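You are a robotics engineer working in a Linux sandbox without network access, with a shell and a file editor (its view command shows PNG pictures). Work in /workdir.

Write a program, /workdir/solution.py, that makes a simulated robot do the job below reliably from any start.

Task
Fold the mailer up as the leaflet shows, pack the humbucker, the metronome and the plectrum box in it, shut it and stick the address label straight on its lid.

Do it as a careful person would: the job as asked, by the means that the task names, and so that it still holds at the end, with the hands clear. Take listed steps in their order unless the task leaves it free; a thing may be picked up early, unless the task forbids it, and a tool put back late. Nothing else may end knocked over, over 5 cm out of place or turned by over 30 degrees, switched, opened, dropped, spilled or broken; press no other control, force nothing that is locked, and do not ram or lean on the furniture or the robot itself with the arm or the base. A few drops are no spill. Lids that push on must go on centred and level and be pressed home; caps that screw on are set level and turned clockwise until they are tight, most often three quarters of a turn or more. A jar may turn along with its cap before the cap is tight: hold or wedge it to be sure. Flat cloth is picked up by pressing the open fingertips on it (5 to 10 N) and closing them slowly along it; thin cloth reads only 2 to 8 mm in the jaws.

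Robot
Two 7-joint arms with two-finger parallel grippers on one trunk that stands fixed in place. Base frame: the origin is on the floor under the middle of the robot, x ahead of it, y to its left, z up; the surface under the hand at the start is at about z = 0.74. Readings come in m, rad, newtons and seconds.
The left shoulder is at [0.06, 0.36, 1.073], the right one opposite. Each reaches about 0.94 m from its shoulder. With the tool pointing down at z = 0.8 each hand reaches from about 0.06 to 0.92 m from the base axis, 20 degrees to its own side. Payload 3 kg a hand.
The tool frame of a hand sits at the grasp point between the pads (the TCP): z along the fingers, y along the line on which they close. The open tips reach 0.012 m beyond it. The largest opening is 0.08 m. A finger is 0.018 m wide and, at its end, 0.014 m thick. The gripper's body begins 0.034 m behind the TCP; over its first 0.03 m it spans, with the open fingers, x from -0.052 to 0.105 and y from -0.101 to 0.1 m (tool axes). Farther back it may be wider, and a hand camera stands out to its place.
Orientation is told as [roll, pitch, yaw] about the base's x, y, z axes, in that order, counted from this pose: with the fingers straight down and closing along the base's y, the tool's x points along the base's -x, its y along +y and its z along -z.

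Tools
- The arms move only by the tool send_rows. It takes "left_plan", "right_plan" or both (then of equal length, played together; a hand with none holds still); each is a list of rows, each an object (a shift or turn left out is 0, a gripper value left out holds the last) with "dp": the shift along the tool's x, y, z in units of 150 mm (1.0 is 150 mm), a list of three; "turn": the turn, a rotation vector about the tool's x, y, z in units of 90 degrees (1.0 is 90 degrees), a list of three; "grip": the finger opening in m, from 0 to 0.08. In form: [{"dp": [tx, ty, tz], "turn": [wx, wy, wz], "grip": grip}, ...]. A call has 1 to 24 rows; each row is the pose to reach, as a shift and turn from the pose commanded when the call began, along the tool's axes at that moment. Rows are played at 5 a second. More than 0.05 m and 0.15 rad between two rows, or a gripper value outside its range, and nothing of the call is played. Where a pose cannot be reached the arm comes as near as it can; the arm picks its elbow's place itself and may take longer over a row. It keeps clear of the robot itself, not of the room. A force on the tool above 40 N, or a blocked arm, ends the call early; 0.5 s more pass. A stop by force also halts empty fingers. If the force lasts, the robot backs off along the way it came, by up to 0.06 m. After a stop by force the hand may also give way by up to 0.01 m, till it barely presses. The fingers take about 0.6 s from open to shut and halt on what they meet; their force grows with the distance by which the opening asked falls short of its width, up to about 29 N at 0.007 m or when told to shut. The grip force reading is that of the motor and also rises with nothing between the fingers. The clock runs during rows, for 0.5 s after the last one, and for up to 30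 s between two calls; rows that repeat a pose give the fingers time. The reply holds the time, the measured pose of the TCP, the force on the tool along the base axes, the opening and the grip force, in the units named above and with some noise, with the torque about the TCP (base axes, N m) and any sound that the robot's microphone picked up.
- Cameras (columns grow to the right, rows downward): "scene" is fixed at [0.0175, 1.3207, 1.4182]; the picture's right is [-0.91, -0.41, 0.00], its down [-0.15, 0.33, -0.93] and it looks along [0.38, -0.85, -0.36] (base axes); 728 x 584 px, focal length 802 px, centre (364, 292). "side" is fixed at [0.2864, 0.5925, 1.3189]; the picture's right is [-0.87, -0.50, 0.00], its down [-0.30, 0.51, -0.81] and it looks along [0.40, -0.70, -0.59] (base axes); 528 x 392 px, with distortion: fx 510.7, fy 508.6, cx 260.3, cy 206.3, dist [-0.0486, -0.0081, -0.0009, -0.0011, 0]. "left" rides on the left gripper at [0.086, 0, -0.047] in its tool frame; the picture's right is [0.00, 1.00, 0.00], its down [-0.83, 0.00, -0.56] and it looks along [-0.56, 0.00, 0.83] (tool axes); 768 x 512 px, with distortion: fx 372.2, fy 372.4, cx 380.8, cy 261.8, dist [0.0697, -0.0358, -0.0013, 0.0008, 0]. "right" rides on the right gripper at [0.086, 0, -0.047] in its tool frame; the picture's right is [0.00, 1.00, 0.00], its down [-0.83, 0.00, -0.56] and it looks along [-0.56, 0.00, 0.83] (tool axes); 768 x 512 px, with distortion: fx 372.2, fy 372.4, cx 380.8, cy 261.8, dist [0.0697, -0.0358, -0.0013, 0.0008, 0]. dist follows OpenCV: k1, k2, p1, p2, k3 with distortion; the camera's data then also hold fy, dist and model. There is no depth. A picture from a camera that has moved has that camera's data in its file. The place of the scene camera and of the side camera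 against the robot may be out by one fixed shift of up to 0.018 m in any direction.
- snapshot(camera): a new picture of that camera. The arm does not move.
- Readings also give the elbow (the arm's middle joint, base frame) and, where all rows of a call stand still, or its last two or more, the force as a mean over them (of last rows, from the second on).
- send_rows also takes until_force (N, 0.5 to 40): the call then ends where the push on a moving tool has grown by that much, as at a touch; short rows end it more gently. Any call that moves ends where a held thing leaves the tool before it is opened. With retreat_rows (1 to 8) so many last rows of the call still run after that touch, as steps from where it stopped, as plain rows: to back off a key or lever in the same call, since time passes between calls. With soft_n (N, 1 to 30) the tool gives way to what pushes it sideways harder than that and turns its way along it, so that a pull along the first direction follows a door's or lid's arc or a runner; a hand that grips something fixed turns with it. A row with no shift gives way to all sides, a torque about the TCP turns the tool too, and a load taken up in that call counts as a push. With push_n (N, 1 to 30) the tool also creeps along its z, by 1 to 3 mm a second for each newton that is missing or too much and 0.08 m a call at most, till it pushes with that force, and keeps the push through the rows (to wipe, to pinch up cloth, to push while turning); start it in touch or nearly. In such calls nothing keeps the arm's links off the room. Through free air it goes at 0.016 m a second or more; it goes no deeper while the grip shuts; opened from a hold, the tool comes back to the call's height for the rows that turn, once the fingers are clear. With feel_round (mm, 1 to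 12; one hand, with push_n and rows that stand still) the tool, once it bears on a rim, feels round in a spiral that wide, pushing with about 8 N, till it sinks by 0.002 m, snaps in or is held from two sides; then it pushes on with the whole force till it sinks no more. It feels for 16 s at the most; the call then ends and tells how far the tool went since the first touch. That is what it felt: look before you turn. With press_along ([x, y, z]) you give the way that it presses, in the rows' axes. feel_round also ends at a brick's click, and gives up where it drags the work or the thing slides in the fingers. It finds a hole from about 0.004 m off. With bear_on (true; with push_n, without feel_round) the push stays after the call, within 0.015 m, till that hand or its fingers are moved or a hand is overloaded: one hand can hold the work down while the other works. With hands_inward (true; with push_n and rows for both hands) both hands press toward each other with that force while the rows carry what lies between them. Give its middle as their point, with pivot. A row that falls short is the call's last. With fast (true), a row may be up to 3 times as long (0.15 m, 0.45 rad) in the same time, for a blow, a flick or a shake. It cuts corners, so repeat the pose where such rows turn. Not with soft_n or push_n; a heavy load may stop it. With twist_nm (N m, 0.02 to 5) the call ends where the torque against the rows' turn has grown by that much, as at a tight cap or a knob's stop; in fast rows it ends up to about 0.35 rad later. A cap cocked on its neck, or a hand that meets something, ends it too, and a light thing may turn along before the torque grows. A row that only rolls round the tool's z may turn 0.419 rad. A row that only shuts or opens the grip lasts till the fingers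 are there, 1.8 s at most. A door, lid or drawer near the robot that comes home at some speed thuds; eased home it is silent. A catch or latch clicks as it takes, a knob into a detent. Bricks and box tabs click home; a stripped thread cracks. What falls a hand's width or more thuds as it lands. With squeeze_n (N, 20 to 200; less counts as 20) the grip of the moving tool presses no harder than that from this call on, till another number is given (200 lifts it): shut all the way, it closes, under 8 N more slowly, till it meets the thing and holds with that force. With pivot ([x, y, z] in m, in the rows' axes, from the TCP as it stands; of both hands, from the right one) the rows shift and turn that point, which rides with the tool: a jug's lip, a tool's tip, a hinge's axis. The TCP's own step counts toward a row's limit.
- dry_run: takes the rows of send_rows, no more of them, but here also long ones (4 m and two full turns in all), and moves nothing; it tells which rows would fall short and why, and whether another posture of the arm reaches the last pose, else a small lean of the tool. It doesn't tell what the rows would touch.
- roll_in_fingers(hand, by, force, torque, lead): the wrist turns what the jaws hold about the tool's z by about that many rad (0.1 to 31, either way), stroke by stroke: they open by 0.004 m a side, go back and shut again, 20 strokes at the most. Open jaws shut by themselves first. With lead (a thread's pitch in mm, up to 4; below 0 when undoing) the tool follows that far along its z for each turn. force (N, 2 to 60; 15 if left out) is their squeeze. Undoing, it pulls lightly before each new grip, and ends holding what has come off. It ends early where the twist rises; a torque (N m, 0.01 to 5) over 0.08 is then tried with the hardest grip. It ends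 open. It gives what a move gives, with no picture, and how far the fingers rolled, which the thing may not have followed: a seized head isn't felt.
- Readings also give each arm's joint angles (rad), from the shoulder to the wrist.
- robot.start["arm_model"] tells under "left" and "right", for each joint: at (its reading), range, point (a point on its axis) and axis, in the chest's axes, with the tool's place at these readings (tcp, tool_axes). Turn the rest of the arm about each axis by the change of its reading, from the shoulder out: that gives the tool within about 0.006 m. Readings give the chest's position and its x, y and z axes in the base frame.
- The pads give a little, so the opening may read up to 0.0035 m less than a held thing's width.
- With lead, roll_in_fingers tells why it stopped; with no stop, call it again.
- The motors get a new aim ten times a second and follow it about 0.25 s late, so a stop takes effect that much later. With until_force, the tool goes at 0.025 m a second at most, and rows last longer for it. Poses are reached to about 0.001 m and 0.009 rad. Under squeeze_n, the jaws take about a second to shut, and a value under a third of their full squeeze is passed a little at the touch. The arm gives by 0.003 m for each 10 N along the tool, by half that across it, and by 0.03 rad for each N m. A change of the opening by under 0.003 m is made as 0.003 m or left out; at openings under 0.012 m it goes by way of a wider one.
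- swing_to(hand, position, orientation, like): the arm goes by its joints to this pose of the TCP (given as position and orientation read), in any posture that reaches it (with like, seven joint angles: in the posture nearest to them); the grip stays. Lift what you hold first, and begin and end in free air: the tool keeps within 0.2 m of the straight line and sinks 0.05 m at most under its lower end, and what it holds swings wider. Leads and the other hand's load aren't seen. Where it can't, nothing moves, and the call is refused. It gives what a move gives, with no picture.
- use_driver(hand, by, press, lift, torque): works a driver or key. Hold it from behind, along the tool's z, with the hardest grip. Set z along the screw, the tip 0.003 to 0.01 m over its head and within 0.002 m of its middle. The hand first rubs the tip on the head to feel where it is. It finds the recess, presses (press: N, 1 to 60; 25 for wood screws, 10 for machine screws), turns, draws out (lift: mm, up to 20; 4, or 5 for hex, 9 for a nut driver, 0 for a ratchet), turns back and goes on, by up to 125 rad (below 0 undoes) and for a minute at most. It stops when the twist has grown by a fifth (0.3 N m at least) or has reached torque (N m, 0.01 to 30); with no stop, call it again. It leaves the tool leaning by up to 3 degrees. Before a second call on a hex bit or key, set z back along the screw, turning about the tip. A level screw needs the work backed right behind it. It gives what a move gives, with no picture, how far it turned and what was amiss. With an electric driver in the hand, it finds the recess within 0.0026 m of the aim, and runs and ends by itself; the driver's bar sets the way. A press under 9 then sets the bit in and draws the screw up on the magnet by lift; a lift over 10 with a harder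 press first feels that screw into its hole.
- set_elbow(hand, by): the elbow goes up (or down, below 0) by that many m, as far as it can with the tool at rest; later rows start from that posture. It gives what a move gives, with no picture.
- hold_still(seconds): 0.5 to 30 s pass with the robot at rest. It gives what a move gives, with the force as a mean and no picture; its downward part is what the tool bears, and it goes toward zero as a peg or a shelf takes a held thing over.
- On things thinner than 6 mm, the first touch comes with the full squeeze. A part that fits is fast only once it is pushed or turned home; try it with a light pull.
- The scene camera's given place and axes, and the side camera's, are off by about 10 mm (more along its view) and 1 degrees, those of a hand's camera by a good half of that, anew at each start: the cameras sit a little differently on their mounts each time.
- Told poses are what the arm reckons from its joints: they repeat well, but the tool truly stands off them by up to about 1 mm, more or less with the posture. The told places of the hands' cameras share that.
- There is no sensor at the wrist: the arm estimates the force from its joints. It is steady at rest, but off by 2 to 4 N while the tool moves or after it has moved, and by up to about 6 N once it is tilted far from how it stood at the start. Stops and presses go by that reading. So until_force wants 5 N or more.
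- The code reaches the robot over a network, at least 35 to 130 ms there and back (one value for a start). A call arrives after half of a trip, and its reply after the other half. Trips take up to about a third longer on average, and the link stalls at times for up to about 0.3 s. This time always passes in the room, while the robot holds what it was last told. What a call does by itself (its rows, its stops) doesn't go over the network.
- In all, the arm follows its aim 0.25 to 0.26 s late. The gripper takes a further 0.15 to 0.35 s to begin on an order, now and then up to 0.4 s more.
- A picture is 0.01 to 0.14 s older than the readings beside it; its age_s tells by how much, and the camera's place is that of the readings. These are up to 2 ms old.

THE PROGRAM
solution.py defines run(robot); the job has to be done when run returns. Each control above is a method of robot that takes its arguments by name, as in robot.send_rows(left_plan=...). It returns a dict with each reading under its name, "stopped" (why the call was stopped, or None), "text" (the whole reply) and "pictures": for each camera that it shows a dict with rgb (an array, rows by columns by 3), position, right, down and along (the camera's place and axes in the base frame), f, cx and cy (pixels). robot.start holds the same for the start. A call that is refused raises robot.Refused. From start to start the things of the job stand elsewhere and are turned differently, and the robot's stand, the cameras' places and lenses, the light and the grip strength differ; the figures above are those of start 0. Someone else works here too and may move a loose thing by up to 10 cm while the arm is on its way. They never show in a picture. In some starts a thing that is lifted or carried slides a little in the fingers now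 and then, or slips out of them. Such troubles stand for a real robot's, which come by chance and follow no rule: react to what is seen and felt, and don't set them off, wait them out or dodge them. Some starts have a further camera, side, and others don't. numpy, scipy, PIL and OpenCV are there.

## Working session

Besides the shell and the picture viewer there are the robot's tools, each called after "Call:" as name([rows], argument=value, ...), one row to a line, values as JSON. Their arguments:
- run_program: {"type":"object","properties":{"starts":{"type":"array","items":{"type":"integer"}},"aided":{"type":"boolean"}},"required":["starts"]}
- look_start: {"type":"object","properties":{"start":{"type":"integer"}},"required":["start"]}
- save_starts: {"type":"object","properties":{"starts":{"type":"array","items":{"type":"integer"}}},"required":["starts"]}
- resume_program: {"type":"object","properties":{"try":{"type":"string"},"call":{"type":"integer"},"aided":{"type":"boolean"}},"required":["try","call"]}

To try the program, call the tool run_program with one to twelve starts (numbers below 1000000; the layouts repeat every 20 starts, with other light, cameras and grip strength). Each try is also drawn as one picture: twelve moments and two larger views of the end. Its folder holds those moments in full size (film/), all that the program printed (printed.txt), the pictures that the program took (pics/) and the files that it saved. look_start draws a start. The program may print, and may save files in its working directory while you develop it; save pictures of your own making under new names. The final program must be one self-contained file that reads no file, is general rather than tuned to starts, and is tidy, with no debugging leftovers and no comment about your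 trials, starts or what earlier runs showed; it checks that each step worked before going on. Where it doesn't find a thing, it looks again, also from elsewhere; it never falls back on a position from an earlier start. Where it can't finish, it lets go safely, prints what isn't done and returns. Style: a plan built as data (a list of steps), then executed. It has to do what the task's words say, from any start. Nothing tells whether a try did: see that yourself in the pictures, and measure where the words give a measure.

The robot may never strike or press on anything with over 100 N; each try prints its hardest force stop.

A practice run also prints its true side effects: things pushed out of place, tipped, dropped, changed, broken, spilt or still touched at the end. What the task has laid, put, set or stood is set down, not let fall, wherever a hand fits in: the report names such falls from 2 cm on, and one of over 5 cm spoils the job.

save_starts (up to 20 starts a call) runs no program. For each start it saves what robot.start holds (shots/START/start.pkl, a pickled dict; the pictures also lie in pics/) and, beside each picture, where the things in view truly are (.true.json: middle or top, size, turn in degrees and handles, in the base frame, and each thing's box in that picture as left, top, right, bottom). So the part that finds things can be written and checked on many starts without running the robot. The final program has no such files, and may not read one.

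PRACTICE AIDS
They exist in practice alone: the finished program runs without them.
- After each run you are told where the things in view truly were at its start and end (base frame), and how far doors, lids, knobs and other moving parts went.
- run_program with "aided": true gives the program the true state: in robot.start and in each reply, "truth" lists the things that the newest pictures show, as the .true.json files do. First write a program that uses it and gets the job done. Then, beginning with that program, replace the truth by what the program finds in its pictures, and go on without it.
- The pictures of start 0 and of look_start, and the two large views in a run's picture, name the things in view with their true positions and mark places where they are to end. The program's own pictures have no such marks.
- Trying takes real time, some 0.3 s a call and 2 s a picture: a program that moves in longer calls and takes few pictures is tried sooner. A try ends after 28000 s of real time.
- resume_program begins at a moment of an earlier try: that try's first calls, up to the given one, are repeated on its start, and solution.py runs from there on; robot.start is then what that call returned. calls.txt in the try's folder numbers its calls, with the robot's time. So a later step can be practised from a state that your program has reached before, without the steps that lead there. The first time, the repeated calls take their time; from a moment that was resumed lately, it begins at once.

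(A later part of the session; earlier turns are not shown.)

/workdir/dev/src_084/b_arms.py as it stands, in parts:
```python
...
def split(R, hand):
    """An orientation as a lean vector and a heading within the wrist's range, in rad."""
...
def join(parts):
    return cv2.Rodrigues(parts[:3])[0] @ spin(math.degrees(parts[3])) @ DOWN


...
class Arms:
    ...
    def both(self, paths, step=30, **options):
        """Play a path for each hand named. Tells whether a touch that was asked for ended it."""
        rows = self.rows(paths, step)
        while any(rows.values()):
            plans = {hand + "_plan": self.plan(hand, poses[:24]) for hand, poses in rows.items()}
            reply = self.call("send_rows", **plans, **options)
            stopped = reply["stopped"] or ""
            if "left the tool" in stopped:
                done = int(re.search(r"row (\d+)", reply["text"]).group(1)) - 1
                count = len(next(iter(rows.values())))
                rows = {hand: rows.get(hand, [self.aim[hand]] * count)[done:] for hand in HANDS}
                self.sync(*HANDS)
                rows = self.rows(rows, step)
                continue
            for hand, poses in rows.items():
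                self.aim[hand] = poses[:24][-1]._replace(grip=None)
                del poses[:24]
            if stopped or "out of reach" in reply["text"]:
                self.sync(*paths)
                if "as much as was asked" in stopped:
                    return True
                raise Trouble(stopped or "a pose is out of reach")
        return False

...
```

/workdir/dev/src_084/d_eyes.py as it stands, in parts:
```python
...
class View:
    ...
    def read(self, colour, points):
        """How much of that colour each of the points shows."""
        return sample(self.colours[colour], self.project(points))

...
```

```bash
cd /workdir; grep "^==\|^   mailer\|share" runs/084_start200/printed.txt | cut -c1-200 | sed 's#/nan##g' | tail -22; sed 's/ q\[[^]]*\]//g' runs/084_start200/trace.txt | awk '$1>=222 && $1<=266' | sed 's/send_rows //; s/fold_end\///' | cut -c1-170
```

```text
== 0 find the things (call 0, t 0)
   mailer [604.1 -68.8 -30.6]  | 
== 1 make room (call 41, t 43)
   mailer [604.1 -68.8 -30.6]  | 
== 2 lay out the blank (call 102, t 127)
   mailer [526.5  39.3 -89.4]  | 
== 3 raise the back wall (call 136, t 193)
   mailer [525.2  41.8 -87.2] bw25 | 
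== 4 fold the front wall (call 156, t 226)
   mailer [530.1  40.9 -86.7] f24 fw80 bw24 | 
== 5 fold the back wall (call 178, t 272)
   mailer [529.7  40.7 -87.2] bw83 fw80 l8 | 
== 6 bring the mailer within reach (call 201, t 334)
   mailer [529.7  40.7 -87.2] bw83 fw80 l8 | 
== 7 fold and lock the left end (call 201, t 334)
   mailer [520.2   9.  -90.1] low50 lwt38 liw70 bw81 fw81 l5 lfe84 lbe84 | 
222 fold_back_ear/swing t=382.6 L p[499.9 211.9 881.9] F[1.8 2.3 0.1] w0.0 R p[469.1 -57.2 782.7] F[-0.4  3.2 11.9] w2.8 
223 draw_back_wall t=384.4 L p[537.7 106.8 806.6] F[ 0.5  1.4 -0.9] w0.0 R p[469.1 -57.2 782.7] F[-1.3  3.3 12.6] w2.8 
224 draw_back_wall t=386.9 L p[526.9 107.6 793.7] F[0.8 1.7 1.9] w0.0 R p[469.1 -57.2 782.7] F[-0.5  2.9 11.8] w2.8 
225 draw_back_wall t=389.1 L p[499.4 212.  882.2] F[ 0.2 -0.1 -0.8] w0.0 R p[469.2 -57.3 782.7] F[ 0.   2.5 11.3] w2.8 
226 lock_end/roll_side_wall t=390.2 L p[491.7 249.2 847.3] F[2.  2.2 0.7] w0.0 R p[464.5 -63.1 798.3] F[1.2 2.1 0.4] w2.8 
227 lock_end/roll_side_wall t=391.3 L p[491.4 249.8 766.9] F[0.1 2.  0.9] w0.0 R p[464.4 -63.2 798.1] F[0.9 2.4 0.2] w2.8 
228 lock_end/roll_side_wall t=393.5 L p[491.8 214.9 777.8] F[-0.1  4.1 -0.3] w0.0 R p[469.1 -58.3 782.7] F[-0.1 -2.8 14.8] w2.8 
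229 lock_end/roll_side_wall t=394.4 L p[492.  201.  791.3] F[0.4 5.4 2.2] w0.0 R p[469.2 -58.3 782.7] F[ 0.  -2.8 14. ] w2.8 
230 lock_end/roll_side_wall t=395.4 L p[491.8 184.  805.5] F[-0.3  5.5  2.4] w0.0 R p[469.2 -58.3 782.7] F[-0.3 -2.2 14.5] w2.8 
231 lock_end/roll_side_wall t=396.3 L p[491.4 169.6 813.5] F[0.9 5.4 1.2] w9.8 R p[469.2 -58.2 782.7] F[-0.3 -2.  14.5] w2.8 
232 lock_end/roll_side_wall t=397.6 L p[492.3 164.6 807.9] F[-0.4  4.2  0.7] w44.8 R p[469.2 -58.2 782.7] F[ 0.6 -1.9 13.9] w2.8 
233 lock_end/roll_side_wall t=398.8 L p[492.  155.6 800.8] F[1.8 5.1 1.4] w59.8 R p[469.2 -58.1 782.6] F[ 0.4 -1.8 14.1] w2.8 
234 lock_end/roll_side_wall t=400.2 L p[492.1 137.6 800.6] F[1.6 4.6 1.2] w54.6 R p[469.3 -58.1 782.6] F[ 0.8 -1.9 13.8] w2.8 
235 lock_end/roll_side_wall t=401.2 L p[492.1 120.6 805.1] F[3.  5.9 0.2] w47.3 R p[469.3 -58.1 782.6] F[ 0.6 -1.9 14.5] w2.8 
236 lock_end/roll_side_wall t=402.1 L p[493.1 105.7 808.6] F[1.2 6.4 2.4] w42.3 R p[469.4 -58.1 782.6] F[-0.8 -2.7 14.2] w2.8 
237 lock_end/roll_side_wall t=403.2 L p[492.8  96.4 803.8] F[-0.1  3.4  2.8] w42.3 R p[469.4 -58.1 782.6] F[-0.7 -1.6 13.8] w2.8 
238 lock_end/roll_side_wall t=405.4 L p[498.   94.  794.7] F[0.1 0.8 2.6] w38.5 R p[469.5 -57.9 782.6] F[ 0.5 -1.3 11.5] w2.8 
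239 lock_end/roll_side_wall t=406.3 L p[500.6  95.1 783.2] F[0.8 0.5 2.8] w30.4 R p[469.6 -57.8 782.6] F[-0.6 -0.7 14.2] w2.8 
240 lock_end/roll_side_wall t=407.6 L p[500.5  99.8 774.8] F[ 1.7 -0.4  3.5] w19.9 R p[469.5 -57.5 782.7] F[-0.7 -1.4 13.9] w2.8 
241 lock_end/square_up t=408.9 L p[499.9 101.7 767.9] F[2.7 1.5 0. ] w16.4 R p[469.6 -57.2 782.9] F[0.1 1.7 2.9] w2.8 stopped in row 4 (left hand): the held thing left th
242 lock_end/square_up t=410.1 L p[500.5 101.7 764.7] F[1.8 3.1 5.7] w16.4 R p[469.6 -57.  782.7] F[ 0.3  1.  13.2] w2.8 
243 lock_end/square_up/leave_front_wall t=410.8 L p[500.5 101.5 764.6] F[1.7 2.7 5.2] w16.4 R p[469.  -57.1 782.7] F[1.2 2.  1.5] w2.8 
244 lock_end/square_up/leave_front_wall/grip t=412.0 L p[500.6 101.3 764.6] F[1.8 2.2 5.1] w16.4 R p[468.5 -57.9 783.1] F[-0.4  1.3  1.1] w31.8 
245 lock_end/square_up/leave_front_wall t=413.7 L p[500.6 101.3 764.6] F[2.  2.1 4.9] w16.4 R p[436.7 -90.1 926.4] F[ 0.4 -0.6  0.3] w31.8 
246 swing_to lock_end/square_up/leave_front_wall/swing t=415.7 L p[500.7 101.3 764.6] F[1.5 2.3 5.4] w16.4 R p[ 520.5 -190.6  982.1] F[0.9 1.1 0. ] w31.8 
247 hold_still lock_end/square_up/leave_front_wall/swing/wait t=416.8 L p[500.7 101.3 764.6] F[1.9 2.3 5. ] w16.4 R p[ 520.5 -190.3  981.9] F[0.7 1.  0.1] w31.8 
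248 lock_end/square_up/leave_front_wall/swing t=418.3 L p[500.7 101.3 764.6] F[2.1 2.3 5. ] w16.4 R p[ 519.8 -189.5  982.1] F[1.4 0.6 0.3] w80.1 
249 lock_end/square_up t=423.4 L p[500.8 101.4 764.5] F[2.  2.7 4.6] w16.1 R p[622.2 -16.7 942.5] F[2.9 1.7 1.1] w80.1 
250 lock_end/square_up t=425.6 L p[500.4 100.9 764.3] F[1.7 1.5 4.8] w16.1 R p[552.7 -16.7 951.1] F[2.  0.1 1.5] w80.1 
251 lock_end/square_up t=427.1 L p[500.4 102.2 764.3] F[1.2 1.7 2.7] w12.3 R p[552.9 -16.9 950.9] F[1.8 0.2 1.5] w80.1 stopped in row 3 (left hand): the held thing left t
252 lock_end/square_up t=427.9 L p[500.4 102.6 764.3] F[0.6 1.2 5.4] w11.9 R p[552.8 -16.9 951. ] F[1.9 0.2 1.6] w80.1 
253 lock_end/square_up t=428.8 L p[500.1 103.7 764.6] F[-2.  -0.7  6.8] w8.8 R p[553.1 -16.9 951.2] F[2.6 0.2 2.1] w80.1 
254 lock_end/square_up t=429.9 L p[500.2 103.7 764.5] F[-1.9 -0.3 12.5] w8.8 R p[552.6 -16.9 951.2] F[1.9 0.6 1.6] w79.8 
255 lock_end/square_up t=434.7 L p[501.  103.8 764.4] F[ 1.1 -0.1 11.9] w8.8 R p[ 519.4 -190.2  981.8] F[1.4 1.  1. ] w80.1 
256 swing_to lock_end/square_up/take_front_wall/swing t=436.4 L p[501.3 103.9 764.4] F[-0.5  0.8 13.7] w8.8 R p[436.4 -91.  926.4] F[0.9 0.  2.2] w80.1 
257 hold_still lock_end/square_up/take_front_wall/swing/wait t=437.5 L p[501.4 103.9 764.4] F[ 1.1  0.2 13.3] w8.8 R p[436.4 -91.  926.5] F[ 0.8 -0.1  2.2] w80.1 
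258 lock_end/square_up/take_front_wall/swing t=438.7 L p[501.5 104.  764.3] F[-0.8  0.7 13.3] w8.8 R p[436.6 -91.5 927.3] F[0.2 0.  2.1] w45.8 
259 lock_end/square_up/take_front_wall t=441.1 L p[501.8 104.4 764.2] F[ 1.5  0.4 13.2] w8.8 R p[469.1 -58.4 783.9] F[-1.6  0.4  2.9] w19.9 
260 lock_end/square_up/take_front_wall/pinch/grip t=442.3 L p[502.2 104.8 764.2] F[ 0.7  0.7 12.3] w8.8 R p[469.1 -57.9 784.1] F[1.5 1.6 2. ] w2.8 
261 lock_end/square_up t=443.2 L p[502.2 104.7 764.2] F[ 1.7  0.1 12. ] w8.8 R p[470.8 -58.1 783.7] F[-1.  -0.4  5.9] w2.8 
262 lock_end t=444.4 L p[502.1 103.5 763.9] F[-0.1  4.5 17.5] w11.9 R p[471.2 -58.1 783.6] F[1.7 0.8 3.9] w2.8 
263 lock_end t=445.5 L p[502.2 103.3 763.8] F[-0.1  6.  20.1] w11.9 R p[471.2 -58.1 783.6] F[1.4 0.  4.7] w2.8 
264 lock_end t=446.7 L p[502.3 103.2 763.8] F[-1.9  7.4 25.2] w11.9 R p[471.1 -58.2 783.6] F[1.6 0.2 4.3] w2.8 
265 lock_end t=448.2 L p[501.4 103.7 763.9] F[2.8 3.2 3.7] w11.9 R p[471.  -58.2 783.6] F[ 0.1 -0.3  5.9] w2.8 
266 lock_end t=449.9 L p[501.4 104.8 764.3] F[-0.4  1.9  4.4] w8.8 R p[470.8 -58.  783.6] F[-0.1 -0.5  6.4] w2.8 
```

```bash
cd /workdir; sed 's/ q\[[^]]*\]//g' runs/084_start201/trace.txt | awk '$1>=180 && $1<=223' | sed 's/send_rows //; s/fold_end\///' | cut -c1-170; grep "^==\|^   mailer" runs/084_start201/printed.txt | cut -c1-200 | sed 's#/nan##g' | sed -n 9,18p;
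```

```text
180 fold_back_ear t=327.9 L p[504.7 176.6 835.5] F[ 2.2 -0.9 -3.2] w15.8 R p[468.9 -57.6 783. ] F[-0.7  0.3 11.6] w2.9 
181 swing_to fold_back_ear/swing t=331.5 L p[499.5 212.1 882.1] F[ 1.9 -1.1 -0.8] w15.8 R p[468.9 -57.6 783. ] F[-0.3  0.6 10.8] w2.9 
182 hold_still fold_back_ear/swing/wait t=332.7 L p[499.6 212.  882. ] F[ 1.9 -1.1 -0.9] w15.8 R p[468.9 -57.6 783. ] F[-0.2  1.1 10.6] w2.9 
183 fold_back_ear/swing t=334.0 L p[500.5 212.1 881.9] F[ 0.4 -1.2 -0.4] w0.0 R p[468.9 -57.6 783. ] F[-0.7  1.1 11.3] w2.9 
184 draw_back_wall t=336.0 L p[537.6 107.3 806.1] F[0.1 0.7 0.2] w0.0 R p[468.9 -57.6 783. ] F[-0.8  0.9 11.3] w2.9 
185 draw_back_wall t=338.6 L p[526.7 106.9 794.2] F[0.6 0.9 4.7] w0.0 R p[468.9 -57.5 782.9] F[-1.4  0.7 12.1] w2.9 
186 draw_back_wall t=340.8 L p[499.9 212.4 882.4] F[ 1.4 -0.6 -0.3] w0.0 R p[469.  -57.5 782.9] F[-0.6  1.1 11. ] w2.9 
187 lock_end/roll_side_wall t=342.1 L p[492.1 249.  846.9] F[ 2.1 -0.9 -0.1] w0.0 R p[464.3 -63.3 798.4] F[-0.5  0.5  0.6] w2.9 
188 lock_end/roll_side_wall t=343.3 L p[492.  249.5 766.5] F[ 1.2  0.  -0.5] w0.0 R p[464.4 -63.3 798.2] F[-0.2  1.1  0.3] w2.9 
189 lock_end/roll_side_wall t=345.5 L p[492.  214.7 777.7] F[ 1.3  3.  -1.2] w0.0 R p[468.5 -57.9 783.1] F[-3.  -2.9 11.9] w2.7 
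190 lock_end/roll_side_wall t=346.6 L p[491.9 201.1 790.7] F[ 1.   5.8 -0.7] w0.0 R p[468.6 -57.9 783.1] F[-2.5 -2.6 11.8] w2.7 
191 lock_end/roll_side_wall t=347.6 L p[492.1 183.6 805.1] F[ 2.   2.5 -2. ] w0.0 R p[468.7 -58.  783.1] F[-2.9 -3.5 12. ] w2.7 
192 lock_end/roll_side_wall t=348.6 L p[491.9 169.6 812.9] F[ 1.5  1.8 -2.8] w9.8 R p[468.7 -58.  783.1] F[-3.2 -3.2 12.3] w2.7 
193 lock_end/roll_side_wall t=350.0 L p[491.8 164.  807.9] F[ 0.7  1.4 -1.4] w44.5 R p[468.7 -57.9 783.1] F[-1.8 -2.2 11. ] w2.7 
194 lock_end/roll_side_wall t=351.3 L p[492.5 154.8 800.3] F[ 2.8  2.1 -0.4] w59.5 R p[468.8 -57.9 783.1] F[-2.5 -2.5 11.5] w2.7 
195 lock_end/roll_side_wall t=352.4 L p[491.7 137.  800.8] F[ 1.4  3.2 -1.9] w55.2 R p[468.8 -57.9 783.1] F[-2.6 -2.6 12.3] w2.7 
196 lock_end/roll_side_wall t=353.9 L p[492.6 120.  804.8] F[ 1.6  3.1 -1.2] w48.0 R p[468.9 -57.9 783.1] F[-2.  -2.2 10.9] w2.7 
197 lock_end/roll_side_wall t=355.4 L p[493.  104.9 808.4] F[ 1.4  2.9 -0.6] w41.9 R p[469. -58. 783.] F[-2.  -2.5 10.9] w2.7 
198 lock_end/roll_side_wall t=356.6 L p[492.4  96.1 803.1] F[1.1 1.9 3. ] w41.9 R p[469. -58. 783.] F[-1.4 -1.7  9.8] w2.7 
199 lock_end/roll_side_wall t=358.6 L p[498.1  93.4 794.3] F[-0.6  0.6  4.4] w38.3 R p[469.  -57.9 783. ] F[-1.5 -2.  10.1] w2.7 
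200 lock_end/roll_side_wall t=359.7 L p[500.5  94.6 782.9] F[-0.5 -1.3  2.8] w28.1 R p[469.  -57.9 783. ] F[-1.9 -1.8 11. ] w2.7 
201 lock_end/roll_side_wall t=361.0 L p[500.1  99.8 774.4] F[ 1.6 -2.7  3.8] w19.2 R p[469.  -57.8 783. ] F[-1.7 -1.6 10.3] w2.7 
202 lock_end/square_up t=362.6 L p[500.1 101.6 764.1] F[0.4 0.7 7.1] w14.5 R p[469.  -57.7 782.9] F[-1.  -1.5  9.8] w2.7 
203 lock_end/square_up/leave_front_wall t=363.5 L p[500.1 101.8 764. ] F[-0.2  1.2  7.7] w14.4 R p[468.2 -57.5 783.6] F[ 1.5  0.3 -0.2] w2.7 
204 lock_end/square_up/leave_front_wall/grip t=364.7 L p[500.1 101.6 764. ] F[-0.3  0.5  7.4] w14.4 R p[468.1 -57.5 783.6] F[ 0.1 -0.7  0.8] w31.8 
205 lock_end/square_up/leave_front_wall t=366.6 L p[500.2 101.7 764. ] F[0.8 0.4 5.7] w14.4 R p[435.5 -90.9 926.3] F[-0.6  1.1 -0.5] w31.8 
206 swing_to lock_end/square_up/leave_front_wall/swing t=368.4 L p[500.2 101.7 764. ] F[-0.3  0.4  7.7] w14.3 R p[ 520.1 -190.6  982.4] F[-0.1  1.5  0.2] w31.8 
207 hold_still lock_end/square_up/leave_front_wall/swing/wait t=369.6 L p[500.2 101.7 764. ] F[-0.2  0.4  7.4] w14.3 R p[ 519.9 -190.2  982.3] F[-0.3  1.4  0.4] w31.8 
208 lock_end/square_up/leave_front_wall/swing t=371.2 L p[500.2 101.7 764. ] F[-0.2  0.4  7.6] w14.3 R p[ 520.3 -190.1  982.1] F[-0.3  0.8  0. ] w79.8 
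209 lock_end/square_up t=376.4 L p[500.2 101.8 763.9] F[0.2 0.8 6.9] w14.2 R p[622.4 -16.8 941.9] F[-0.8 -0.1  0.4] w79.8 
210 lock_end/square_up t=378.6 L p[500.3 101.6 763.9] F[ 0.1 -0.5  6.6] w14.4 R p[553.  -17.  950.4] F[-0.3  0.  -0.6] w79.8 
211 lock_end/square_up t=379.9 L p[500.4 102.7 763.7] F[ 0.2 -1.9  6.9] w12.0 R p[553.1 -16.8 950.7] F[-0.6 -0.1 -0.1] w79.8 
212 lock_end/square_up t=381.5 L p[500.2 104.9 763.8] F[0.3 0.2 6.4] w9.0 R p[553.2 -16.8 950.8] F[-0.4  0.1  0.1] w79.8 
213 lock_end/square_up t=382.7 L p[500.2 104.7 763.7] F[-2.7  0.9 15.8] w9.1 R p[553.2 -16.8 950.8] F[ 0.3 -0.1  0.2] w79.8 
214 lock_end/square_up t=387.6 L p[500.5 104.7 763.7] F[-2.1  1.6 15.9] w9.1 R p[ 519.4 -189.6  982.4] F[ 0.   0.7 -0.3] w79.8 
215 swing_to lock_end/square_up/take_front_wall/swing t=389.7 L p[500.6 104.7 763.6] F[-0.3 -0.1 14.8] w9.1 R p[436.4 -91.1 927. ] F[0.2 0.8 1.1] w79.8 
216 hold_still lock_end/square_up/take_front_wall/swing/wait t=390.9 L p[500.7 104.7 763.6] F[-3.2  0.7 15. ] w9.1 R p[436.4 -91.1 927. ] F[0.3 0.8 1.2] w79.8 
217 lock_end/square_up/take_front_wall/swing t=392.3 L p[500.6 104.9 763.7] F[-2.   0.7 16.4] w9.1 R p[436.1 -91.1 927.1] F[0.3 0.7 1.7] w45.8 
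218 lock_end/square_up/take_front_wall t=394.3 L p[500.8 104.9 763.6] F[-2.   0.4 14.3] w9.1 R p[468.2 -57.6 783.6] F[-1.   1.1 -0.2] w19.8 
219 lock_end/square_up/take_front_wall/pinch/grip t=395.4 L p[501.4 104.7 763.5] F[-1.6  1.1 15.5] w9.1 R p[469.2 -57.6 783.9] F[1.1 0.3 0.1] w2.9 
220 lock_end/square_up t=396.4 L p[501.4 104.7 763.4] F[-1.1  1.1 14.2] w9.1 R p[470.7 -57.3 783.9] F[1.3 0.  5. ] w2.9 
221 lock_end t=397.6 L p[501.5 103.4 761.7] F[-1.3  0.8 12.3] w12.1 R p[470.8 -57.3 783.9] F[2.1 0.3 4.4] w2.9  heard: click
222 lock_end t=399.7 L p[500.5 154.6 865.6] F[ 0.7 -1.2 -1.2] w30.1 R p[470.4 -57.3 783.9] F[-0.3 -0.8  5.8] w2.9 
223 swing_to lock_end/swing t=402.8 L p[520.2 210.2 982.3] F[ 1.6 -0.6 -2.6] w30.1 R p[470.3 -57.3 783.8] F[-0.6 -0.2  5.4] w2.9 
== 4 fold the front wall (call 117, t 172)
   mailer [527.5  41.  -88. ] f24 fw80 bw24 | 
== 5 fold the back wall (call 139, t 219)
   mailer [526.6  40.9 -88.5] bw83 fw80 l8 | 
== 6 bring the mailer within reach (call 162, t 284)
   mailer [526.6  40.9 -88.5] bw83 fw80 l8 | 
== 7 fold and lock the left end (call 162, t 284)
   mailer [520.1  10.2 -90.3] bw89 fw94 l5 lfe90 lbe90 low90 lwt90 liw90 | 
== 8 fold and lock the right end (call 236, t 417)
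   mailer [520.6  59.9 -90.4] bw89 fw93 l5 lfe90 lbe90 low90 lwt90 liw90 rfe90 rbe90 row90 rwt90 riw90 | 
```

```bash
cd /workdir; for r in runs/07[45678]_* runs/084_*; do python3 - $r <<'EOF'
import sys,re
r=sys.argv[1]
L=open(r+'/trace.txt').read().split('\n')
out=[];n=0;prev=''
for l in L:
    f=l.split()
    if len(f)<3: continue
    who=f[2]
    if who.endswith('square_up') and not prev.endswith('square_up'): pass
    if who=='fold_end/lock_end':
        if prev!='fold_end/lock_end': n=0; out.append('|' if 'square' in prev else '/')
        n+=1
    if 'click' in l: out.append(f"click@{n if who=='fold_end/lock_end' else who.split('/')[-1]}")
    prev=who
m=re.search(r'== 7.*?\n',open(r+'/printed.txt').read())
p=open(r+'/printed.txt').read(); i=p.find('== 7'); last=[x for x in p[:i].split('\n') if x.startswith('   mailer')][-1:] if i>0 else ''
print(r[5:],' '.join(out),re.sub(r'/nan','',last[0][10:110]) if last else '')
EOF
done; sed 's/ q\[[^]]*\]//g' runs/084_start200/trace.txt | awk '($1>=266 && $1<=273) || ($1>=306 && $1<=340)' | sed 's/send_rows //; s/fold_end\///' | cut -c1-150
```

```text
074_start21 | click@1 / / click@9 [528.8  42.6 -87.8] err [-0.2 -0.4  0.2] bw82/82 fw81/80 l8/9 | 
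074_start27  
074_start29 | click@1 / click@10 [428.2  42.4 -87.6] err [-0.8 -0.6 -0.6] bw82/82 fw80/79 l9/9 | 
074_start36 | click@1 / click@4 [373.2  40.6 271.3] err [  0.2  -0.4 360.3] bw82/82 fw80/80 l7/8 | 
074_start38 | click@1 / click@3 [400.9  62.6 -89.7] err [-0.1 -0.4  0.3] bw78/77 fw80/80 l10/10 | 
074_start43 | | click@1 / click@11 [374.   40.8 -89.9] err [-0.  -0.2  0.1] bw81/82 fw80/80 l9/9 | 
074_start50 | click@1 / click@9 [428.   39.3 -89.1] err [-1.   0.3 -0.1] bw82/82 fw80/79 l9/9 | 
074_start71 | click@7 / click@9 [402.1  41.8 -89.6] err [ 0.1 -0.2  0.4] bw78/77 fw80/80 l-0/1 | 
075_start100 | click@1 / click@4 [526.1  38.4 -89.9] err [ 0.1 -0.6  0.1] bw82/81 fw80/79 l9/10 | 
075_start104 | click@7 / click@4 [475.9  40.  -89.5] err [-0.1  0.  -0.5] bw82/33 fw80/79 l8/9 | 
075_start106 | click@1 / click@9 [422.1  40.3 -90.5] err [ 0.1  0.3 -0.5] bw82/82 fw80/80 l9/9 | 
075_start107 | click@7 / click@10 [377.6  40.1 -88.3] err [ 0.6  0.1 -0.3] bw81/81 fw80/80 l9/9 | 
075_start108 | click@1 / click@2 [478.5  42.  -89.1] err [ 0.5  0.  -0.1] bw82/40 fw80/80 l8/9 | 
075_start112 | click@1 / click@10 [426.2  38.  -90.4] err [ 0.2  0.  -0.4] bw82/33 fw82/80 l9/9 | 
075_start115 | click@1 / click@3 [400.8  38.7 -90.1] err [ 0.8 -0.3 -0.1] bw78/77 fw80/80 l7/8 | 
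075_start118 | click@1 / click@9 [401.9  39.2 -89.8] err [-0.1 -0.8  0.2] bw79/78 fw81/80 l7/8 | 
076_start101 | click@7 / click@9 [529.6  40.7 -89.8] err [0.6 0.7 0.2] bw82/82 fw82/81 l9/9 | 
076_start102 | click@1 / click@3 [424.7  41.2 273.9] err [  0.7   0.2 359.9] bw82/23 fw80/80 l9/9 | 
076_start109 | click@1 / click@9 [424.   39.3 -90. ] err [ 0.   0.3 -0. ] bw82/82 fw80/80 l9/9 | 
076_start113 | click@1 / click@9 [426.5  45.6 -86.2] err [-0.5 -0.4 -0.2] bw82/82 fw80/80 l9/9 | 
076_start114 | click@1 / click@9 [529.7  42.5 -86.6] err [-0.3 -0.5  0.4] bw82/82 fw80/79 l9/10 | 
076_start117 | click@1 / click@10 [526.9  39.9 269.9] err [ -0.1  -0.1 359.9] bw83/82 fw81/80 l8/9 | 
076_start119 | click@1 / click@9 [401.6  36.9 -90.1] err [ 0.6  0.9 -0.1] bw80/79 fw80/80 l8/9 | 
076_start138 | click@1 / click@5 [399.2  41.7 -90.3] err [ 0.2 -0.3 -0.3] bw79/78 fw80/80 l7/8 | 
077_start101  
077_start102  
077_start113  
077_start117  
078_start101 | click@1 / click@3 [529.   41.2 -89.9] err [1.  1.2 0.1] bw82/81 fw81/80 l9/9 | 
078_start102 | click@1 / click@10 [430.1  41.9 271.2] err [  1.1  -0.1 360.2] bw82/82 fw80/80 l9/9 | 
078_start105 | click@1 / click@roll_side_wall / [402.9  41.3 -89.7] err [-0.1  0.3  0.3] bw79/79 fw80/80 l8/8 | 
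078_start111 | click@1 / / click@2 [399.6  41.9 -90.1] err [-0.4 -0.1 -0.1] bw78/77 fw80/80 l8/9 | 
078_start116 | click@1 / click@9 [375.4  41.6 272.5] err [ -0.6  -0.4 360.5] bw82/40 fw80/80 l9/9 | 
078_start117 | click@1 / click@9 [526.9  40.2 273.5] err [ -0.1  -0.8 360.5] bw83/82 fw80/80 l8/9 | 
078_start132 | click@1 / click@9 [426.2  41.7 -88.5] err [0.2 0.7 0.5] bw82/82 fw80/80 l9/9 | 
078_start138 | click@7 / click@11 [401.9  39.3 -89.9] err [-0.1 -0.7  0.1] bw79/78 fw80/80 l7/8 | 
084_start200 | | | [529.7  40.7 -87.2] bw83 fw80 l8 | 
084_start201 | click@1 / click@9 [526.6  40.9 -88.5] bw83 fw80 l8 | 
084_start203 | click@1 / click@3 [376.5  42.4 -87.6] bw81 fw80 l9 | 
084_start205 | | | click@1 / click@4 [399.1  39.5 -90. ] bw79 fw80 l7 | 
084_start206 | click@7 / click@9 [426.1  37.5 -88.4] bw82 fw79 l9 | 
084_start208 | click@1 / click@10 [475.5  39.4 -88.8] bw82 fw80 l8 | 
084_start210 | click@1 / click@3 [429.1  41.7 -87.1] bw82 fw80 l9 | 
084_start216 | click@1 / click@2 [375.6  41.2 270.2] bw82 fw80 l8 | 
266 lock_end t=449.9 L p[501.4 104.8 764.3] F[-0.4  1.9  4.4] w8.8 R p[470.8 -58.  783.6] F[-0.1 -0.5  6.4] w2.8 
267 lock_end t=451.2 L p[501.2 104.7 764.2] F[-1.2  1.1 10. ] w9.1 R p[470.8 -58.  783.6] F[0.3 0.1 6. ] w2.8 
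268 lock_end t=452.3 L p[501.5 103.4 763.8] F[-1.7  4.  13.8] w11.9 R p[470.7 -58.  783.6] F[ 0.7 -0.2  5.6] w2.8 
269 lock_end t=453.7 L p[501.5 103.3 763.7] F[-5.   5.5 24.3] w12.3 R p[470.7 -58.  783.6] F[0.9 0.4 5.2] w2.8 
270 lock_end t=454.8 L p[501.7 103.1 763.6] F[-6.   6.5 28.7] w12.3 R p[470.7 -58.1 783.6] F[1.3 0.  5.1] w2.8 
271 lock_end t=456.0 L p[501.8 103.  763.6] F[-7.7  7.6 33.5] w12.6 R p[470.7 -58.1 783.6] F[ 1.6 -0.3  4.9] w2.8 
272 lock_end t=457.9 L p[500.  155.2 866.3] F[ 1.6  1.5 -0.4] w30.1 R p[470.5 -57.4 783.6] F[0.5 0.  5.8] w2.8 
273 swing_to lock_end/swing t=460.9 L p[520.1 209.8 981.8] F[0.3 0.2 0.2] w30.1 R p[470.5 -57.7 783.6] F[ 0.4 -0.3  6.5] w2.8 
306 lock_end/roll_side_wall t=502.2 L p[497.5  94.6 793.7] F[ 0.5  1.7 -0.4] w38.5 R p[468.3 -57.5 783.5] F[-1.5 -1.1 16.6] w2.8 
307 lock_end/roll_side_wall t=503.2 L p[499.4  96.4 782.8] F[1.2 3.1 2.7] w28.0 R p[468.3 -57.6 783.5] F[-1.1 -0.4 16.1] w2.8 
308 lock_end/roll_side_wall t=504.4 L p[499.6 100.7 775.2] F[0.5 1.8 4.4] w19.2 R p[468.4 -57.6 783.5] F[-2.5 -2.5 18.3] w2.8 
309 lock_end/square_up t=506.0 L p[500.1 101.6 767.9] F[-1.   3.2 13.6] w16.8 R p[468.3 -57.6 783.5] F[-1.9 -1.6 16.5] w2.8 
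310 lock_end/square_up/leave_front_wall t=506.7 L p[500.3 101.4 766.6] F[ 0.1  3.  11.4] w16.4 R p[467.7 -57.6 783.5] F[ 0.3 -0.9  3. ] w2.8 
311 lock_end/square_up/leave_front_wall/grip t=508.1 L p[500.4 101.5 765.4] F[0.6 2.2 9.2] w16.4 R p[467.8 -57.6 783.6] F[ 0.1 -0.3  2.3] w31.8 
312 lock_end/square_up/leave_front_wall t=509.8 L p[500.4 101.6 765.3] F[1.3 1.5 7.8] w16.4 R p[436.2 -91.3 927.1] F[0.2 0.2 1. ] w31.8 
313 swing_to lock_end/square_up/leave_front_wall/swing t=511.5 L p[500.4 101.7 765.2] F[1.  1.6 7.9] w16.4 R p[ 520.6 -190.2  981.9] F[-0.5  0.8  1. ]
314 hold_still lock_end/square_up/leave_front_wall/swing/wait t=512.6 L p[500.4 101.8 765.2] F[0.3 1.7 8.9] w16.1 R p[ 520.4 -189.9  981.9] F[-0.6  0.
315 lock_end/square_up/leave_front_wall/swing t=514.2 L p[499.9 102.1 765. ] F[0.  2.  2.7] w15.7 R p[ 519.6 -190.4  982. ] F[-1.1  0.8  1.7] w80.1 st
316 lock_end/square_up/leave_front_wall/swing t=514.9 L p[500.7 101.4 765.1] F[-1.7  3.   8.8] w15.7 R p[ 520.1 -189.7  982.3] F[-1.4  1.   1.5] w80.1
317 lock_end/square_up t=520.1 L p[501.  101.4 764.9] F[-0.2  1.7  7.5] w15.7 R p[622.8 -17.1 943.2] F[0.7 0.2 1.3] w80.1 
318 lock_end/square_up t=522.2 L p[501.  100.9 764.7] F[-0.7  1.2  8.3] w15.7 R p[552.1 -17.1 951.2] F[2.2 0.6 0.6] w80.1 
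319 lock_end/square_up t=523.4 L p[501.  101.5 764.6] F[ 0.9 -0.2  7.4] w12.3 R p[552.3 -17.3 951.3] F[2.4 0.6 1. ] w80.1 
320 lock_end/square_up t=524.3 L p[501.1 103.4 764.5] F[ 0.6 -0.3  3.7] w8.8 R p[552.5 -17.4 951.1] F[2.4 0.7 0.7] w80.1 
321 lock_end/square_up t=525.5 L p[501.1 103.4 764.4] F[-0.3  0.4 13.4] w8.8 R p[552.5 -17.4 951.3] F[3.  0.4 0.5] w80.1 
322 lock_end/square_up t=530.2 L p[501.4 103.7 764.3] F[-1.5  0.4 13.6] w8.8 R p[ 519.3 -190.   982. ] F[1.5 0.8 0.5] w80.1 
323 swing_to lock_end/square_up/take_front_wall/swing t=531.9 L p[501.6 103.8 764.3] F[ 2.7 -1.6  8.3] w8.8 R p[436.3 -91.  927.2] F[0.5 0.  2.4] w80.
324 hold_still lock_end/square_up/take_front_wall/swing/wait t=533.0 L p[501.6 103.8 764.3] F[-5.1  1.6 13. ] w8.8 R p[436.4 -91.4 927.2] F[ 0.4 -0.2 
325 lock_end/square_up/take_front_wall/swing t=534.2 L p[501.6 103.9 764.3] F[-2.8  1.2 10.7] w8.8 R p[436.4 -91.1 926.9] F[-0.1  0.9  1.7] w45.8 
326 lock_end/square_up/take_front_wall t=536.6 L p[501.6 103.9 764.3] F[-2.7  2.1 15.8] w8.8 R p[468.3 -57.5 783.5] F[-1.1 -0.9  1.5] w19.9 
327 lock_end/square_up/take_front_wall/pinch/grip t=538.0 L p[501.4 103.9 764.2] F[-0.2  1.  13. ] w8.8 R p[468.7 -57.1 783.3] F[1.4 0.4 1.7] w2.8 
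328 lock_end/square_up t=538.9 L p[501.4 103.9 764.2] F[ 0.8  1.2 13.3] w8.8 R p[469.9 -57.  783.3] F[-0.7 -0.4  6.6] w2.8 
329 lock_end t=540.1 L p[501.5 103.1 763.8] F[-3.8  4.1 16.9] w11.9 R p[470.3 -57.  783.3] F[2.2 0.7 4.1] w2.8 
330 lock_end t=541.2 L p[501.5 102.9 763.7] F[-3.1  4.8 19.9] w11.9 R p[470.3 -57.  783.3] F[ 0.9 -0.4  6.7] w2.8 
331 lock_end t=542.4 L p[501.6 102.8 763.7] F[-5.   6.1 23.6] w11.9 R p[470.3 -57.  783.3] F[ 1.9 -0.5  4.5] w2.8 
332 lock_end t=543.9 L p[501.  103.1 763.9] F[1.8 0.8 3.6] w11.9 R p[470.2 -57.  783.2] F[ 0.4 -0.7  6.4] w2.8 
333 lock_end t=545.0 L p[500.6 104.5 764.2] F[ 1.1 -0.7  3.4] w8.8 R p[469.9 -56.8 783.3] F[0.6 0.1 6.6] w2.8 
334 lock_end t=546.4 L p[500.6 104.4 764. ] F[-2.4 -1.7 12.5] w9.1 R p[469.9 -56.7 783.3] F[0.9 0.4 5.5] w2.8 
335 lock_end t=547.5 L p[501.2 102.8 764.1] F[-1.6  3.4 14.2] w12.3 R p[469.9 -56.7 783.3] F[1.2 0.4 5.6] w2.8 
336 lock_end t=548.9 L p[501.3 102.7 764. ] F[-5.   4.3 23.8] w12.3 R p[469.9 -56.8 783.3] F[1.8 0.2 5.6] w2.8 
337 lock_end t=550.0 L p[501.4 102.6 764. ] F[-5.8  5.  26.6] w12.3 R p[469.9 -56.8 783.3] F[2.  0.2 5.3] w2.8 
338 lock_end t=551.2 L p[501.6 102.5 763.9] F[-7.6  6.1 32. ] w12.3 R p[469.9 -56.8 783.3] F[2.5 0.5 4.9] w2.8 
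339 lock_end t=553.1 L p[500.6 154.7 865.8] F[ 0.4  0.5 -1.2] w30.1 R p[469.8 -56.5 783.3] F[ 0.3 -1.   8.4] w2.8 
340 swing_to lock_end/swing t=556.1 L p[519.5 210.3 982. ] F[0.6 1.3 0.5] w30.1 R p[469.7 -56.6 783.3] F[0.6 0.8 7.4] w2.8 
```

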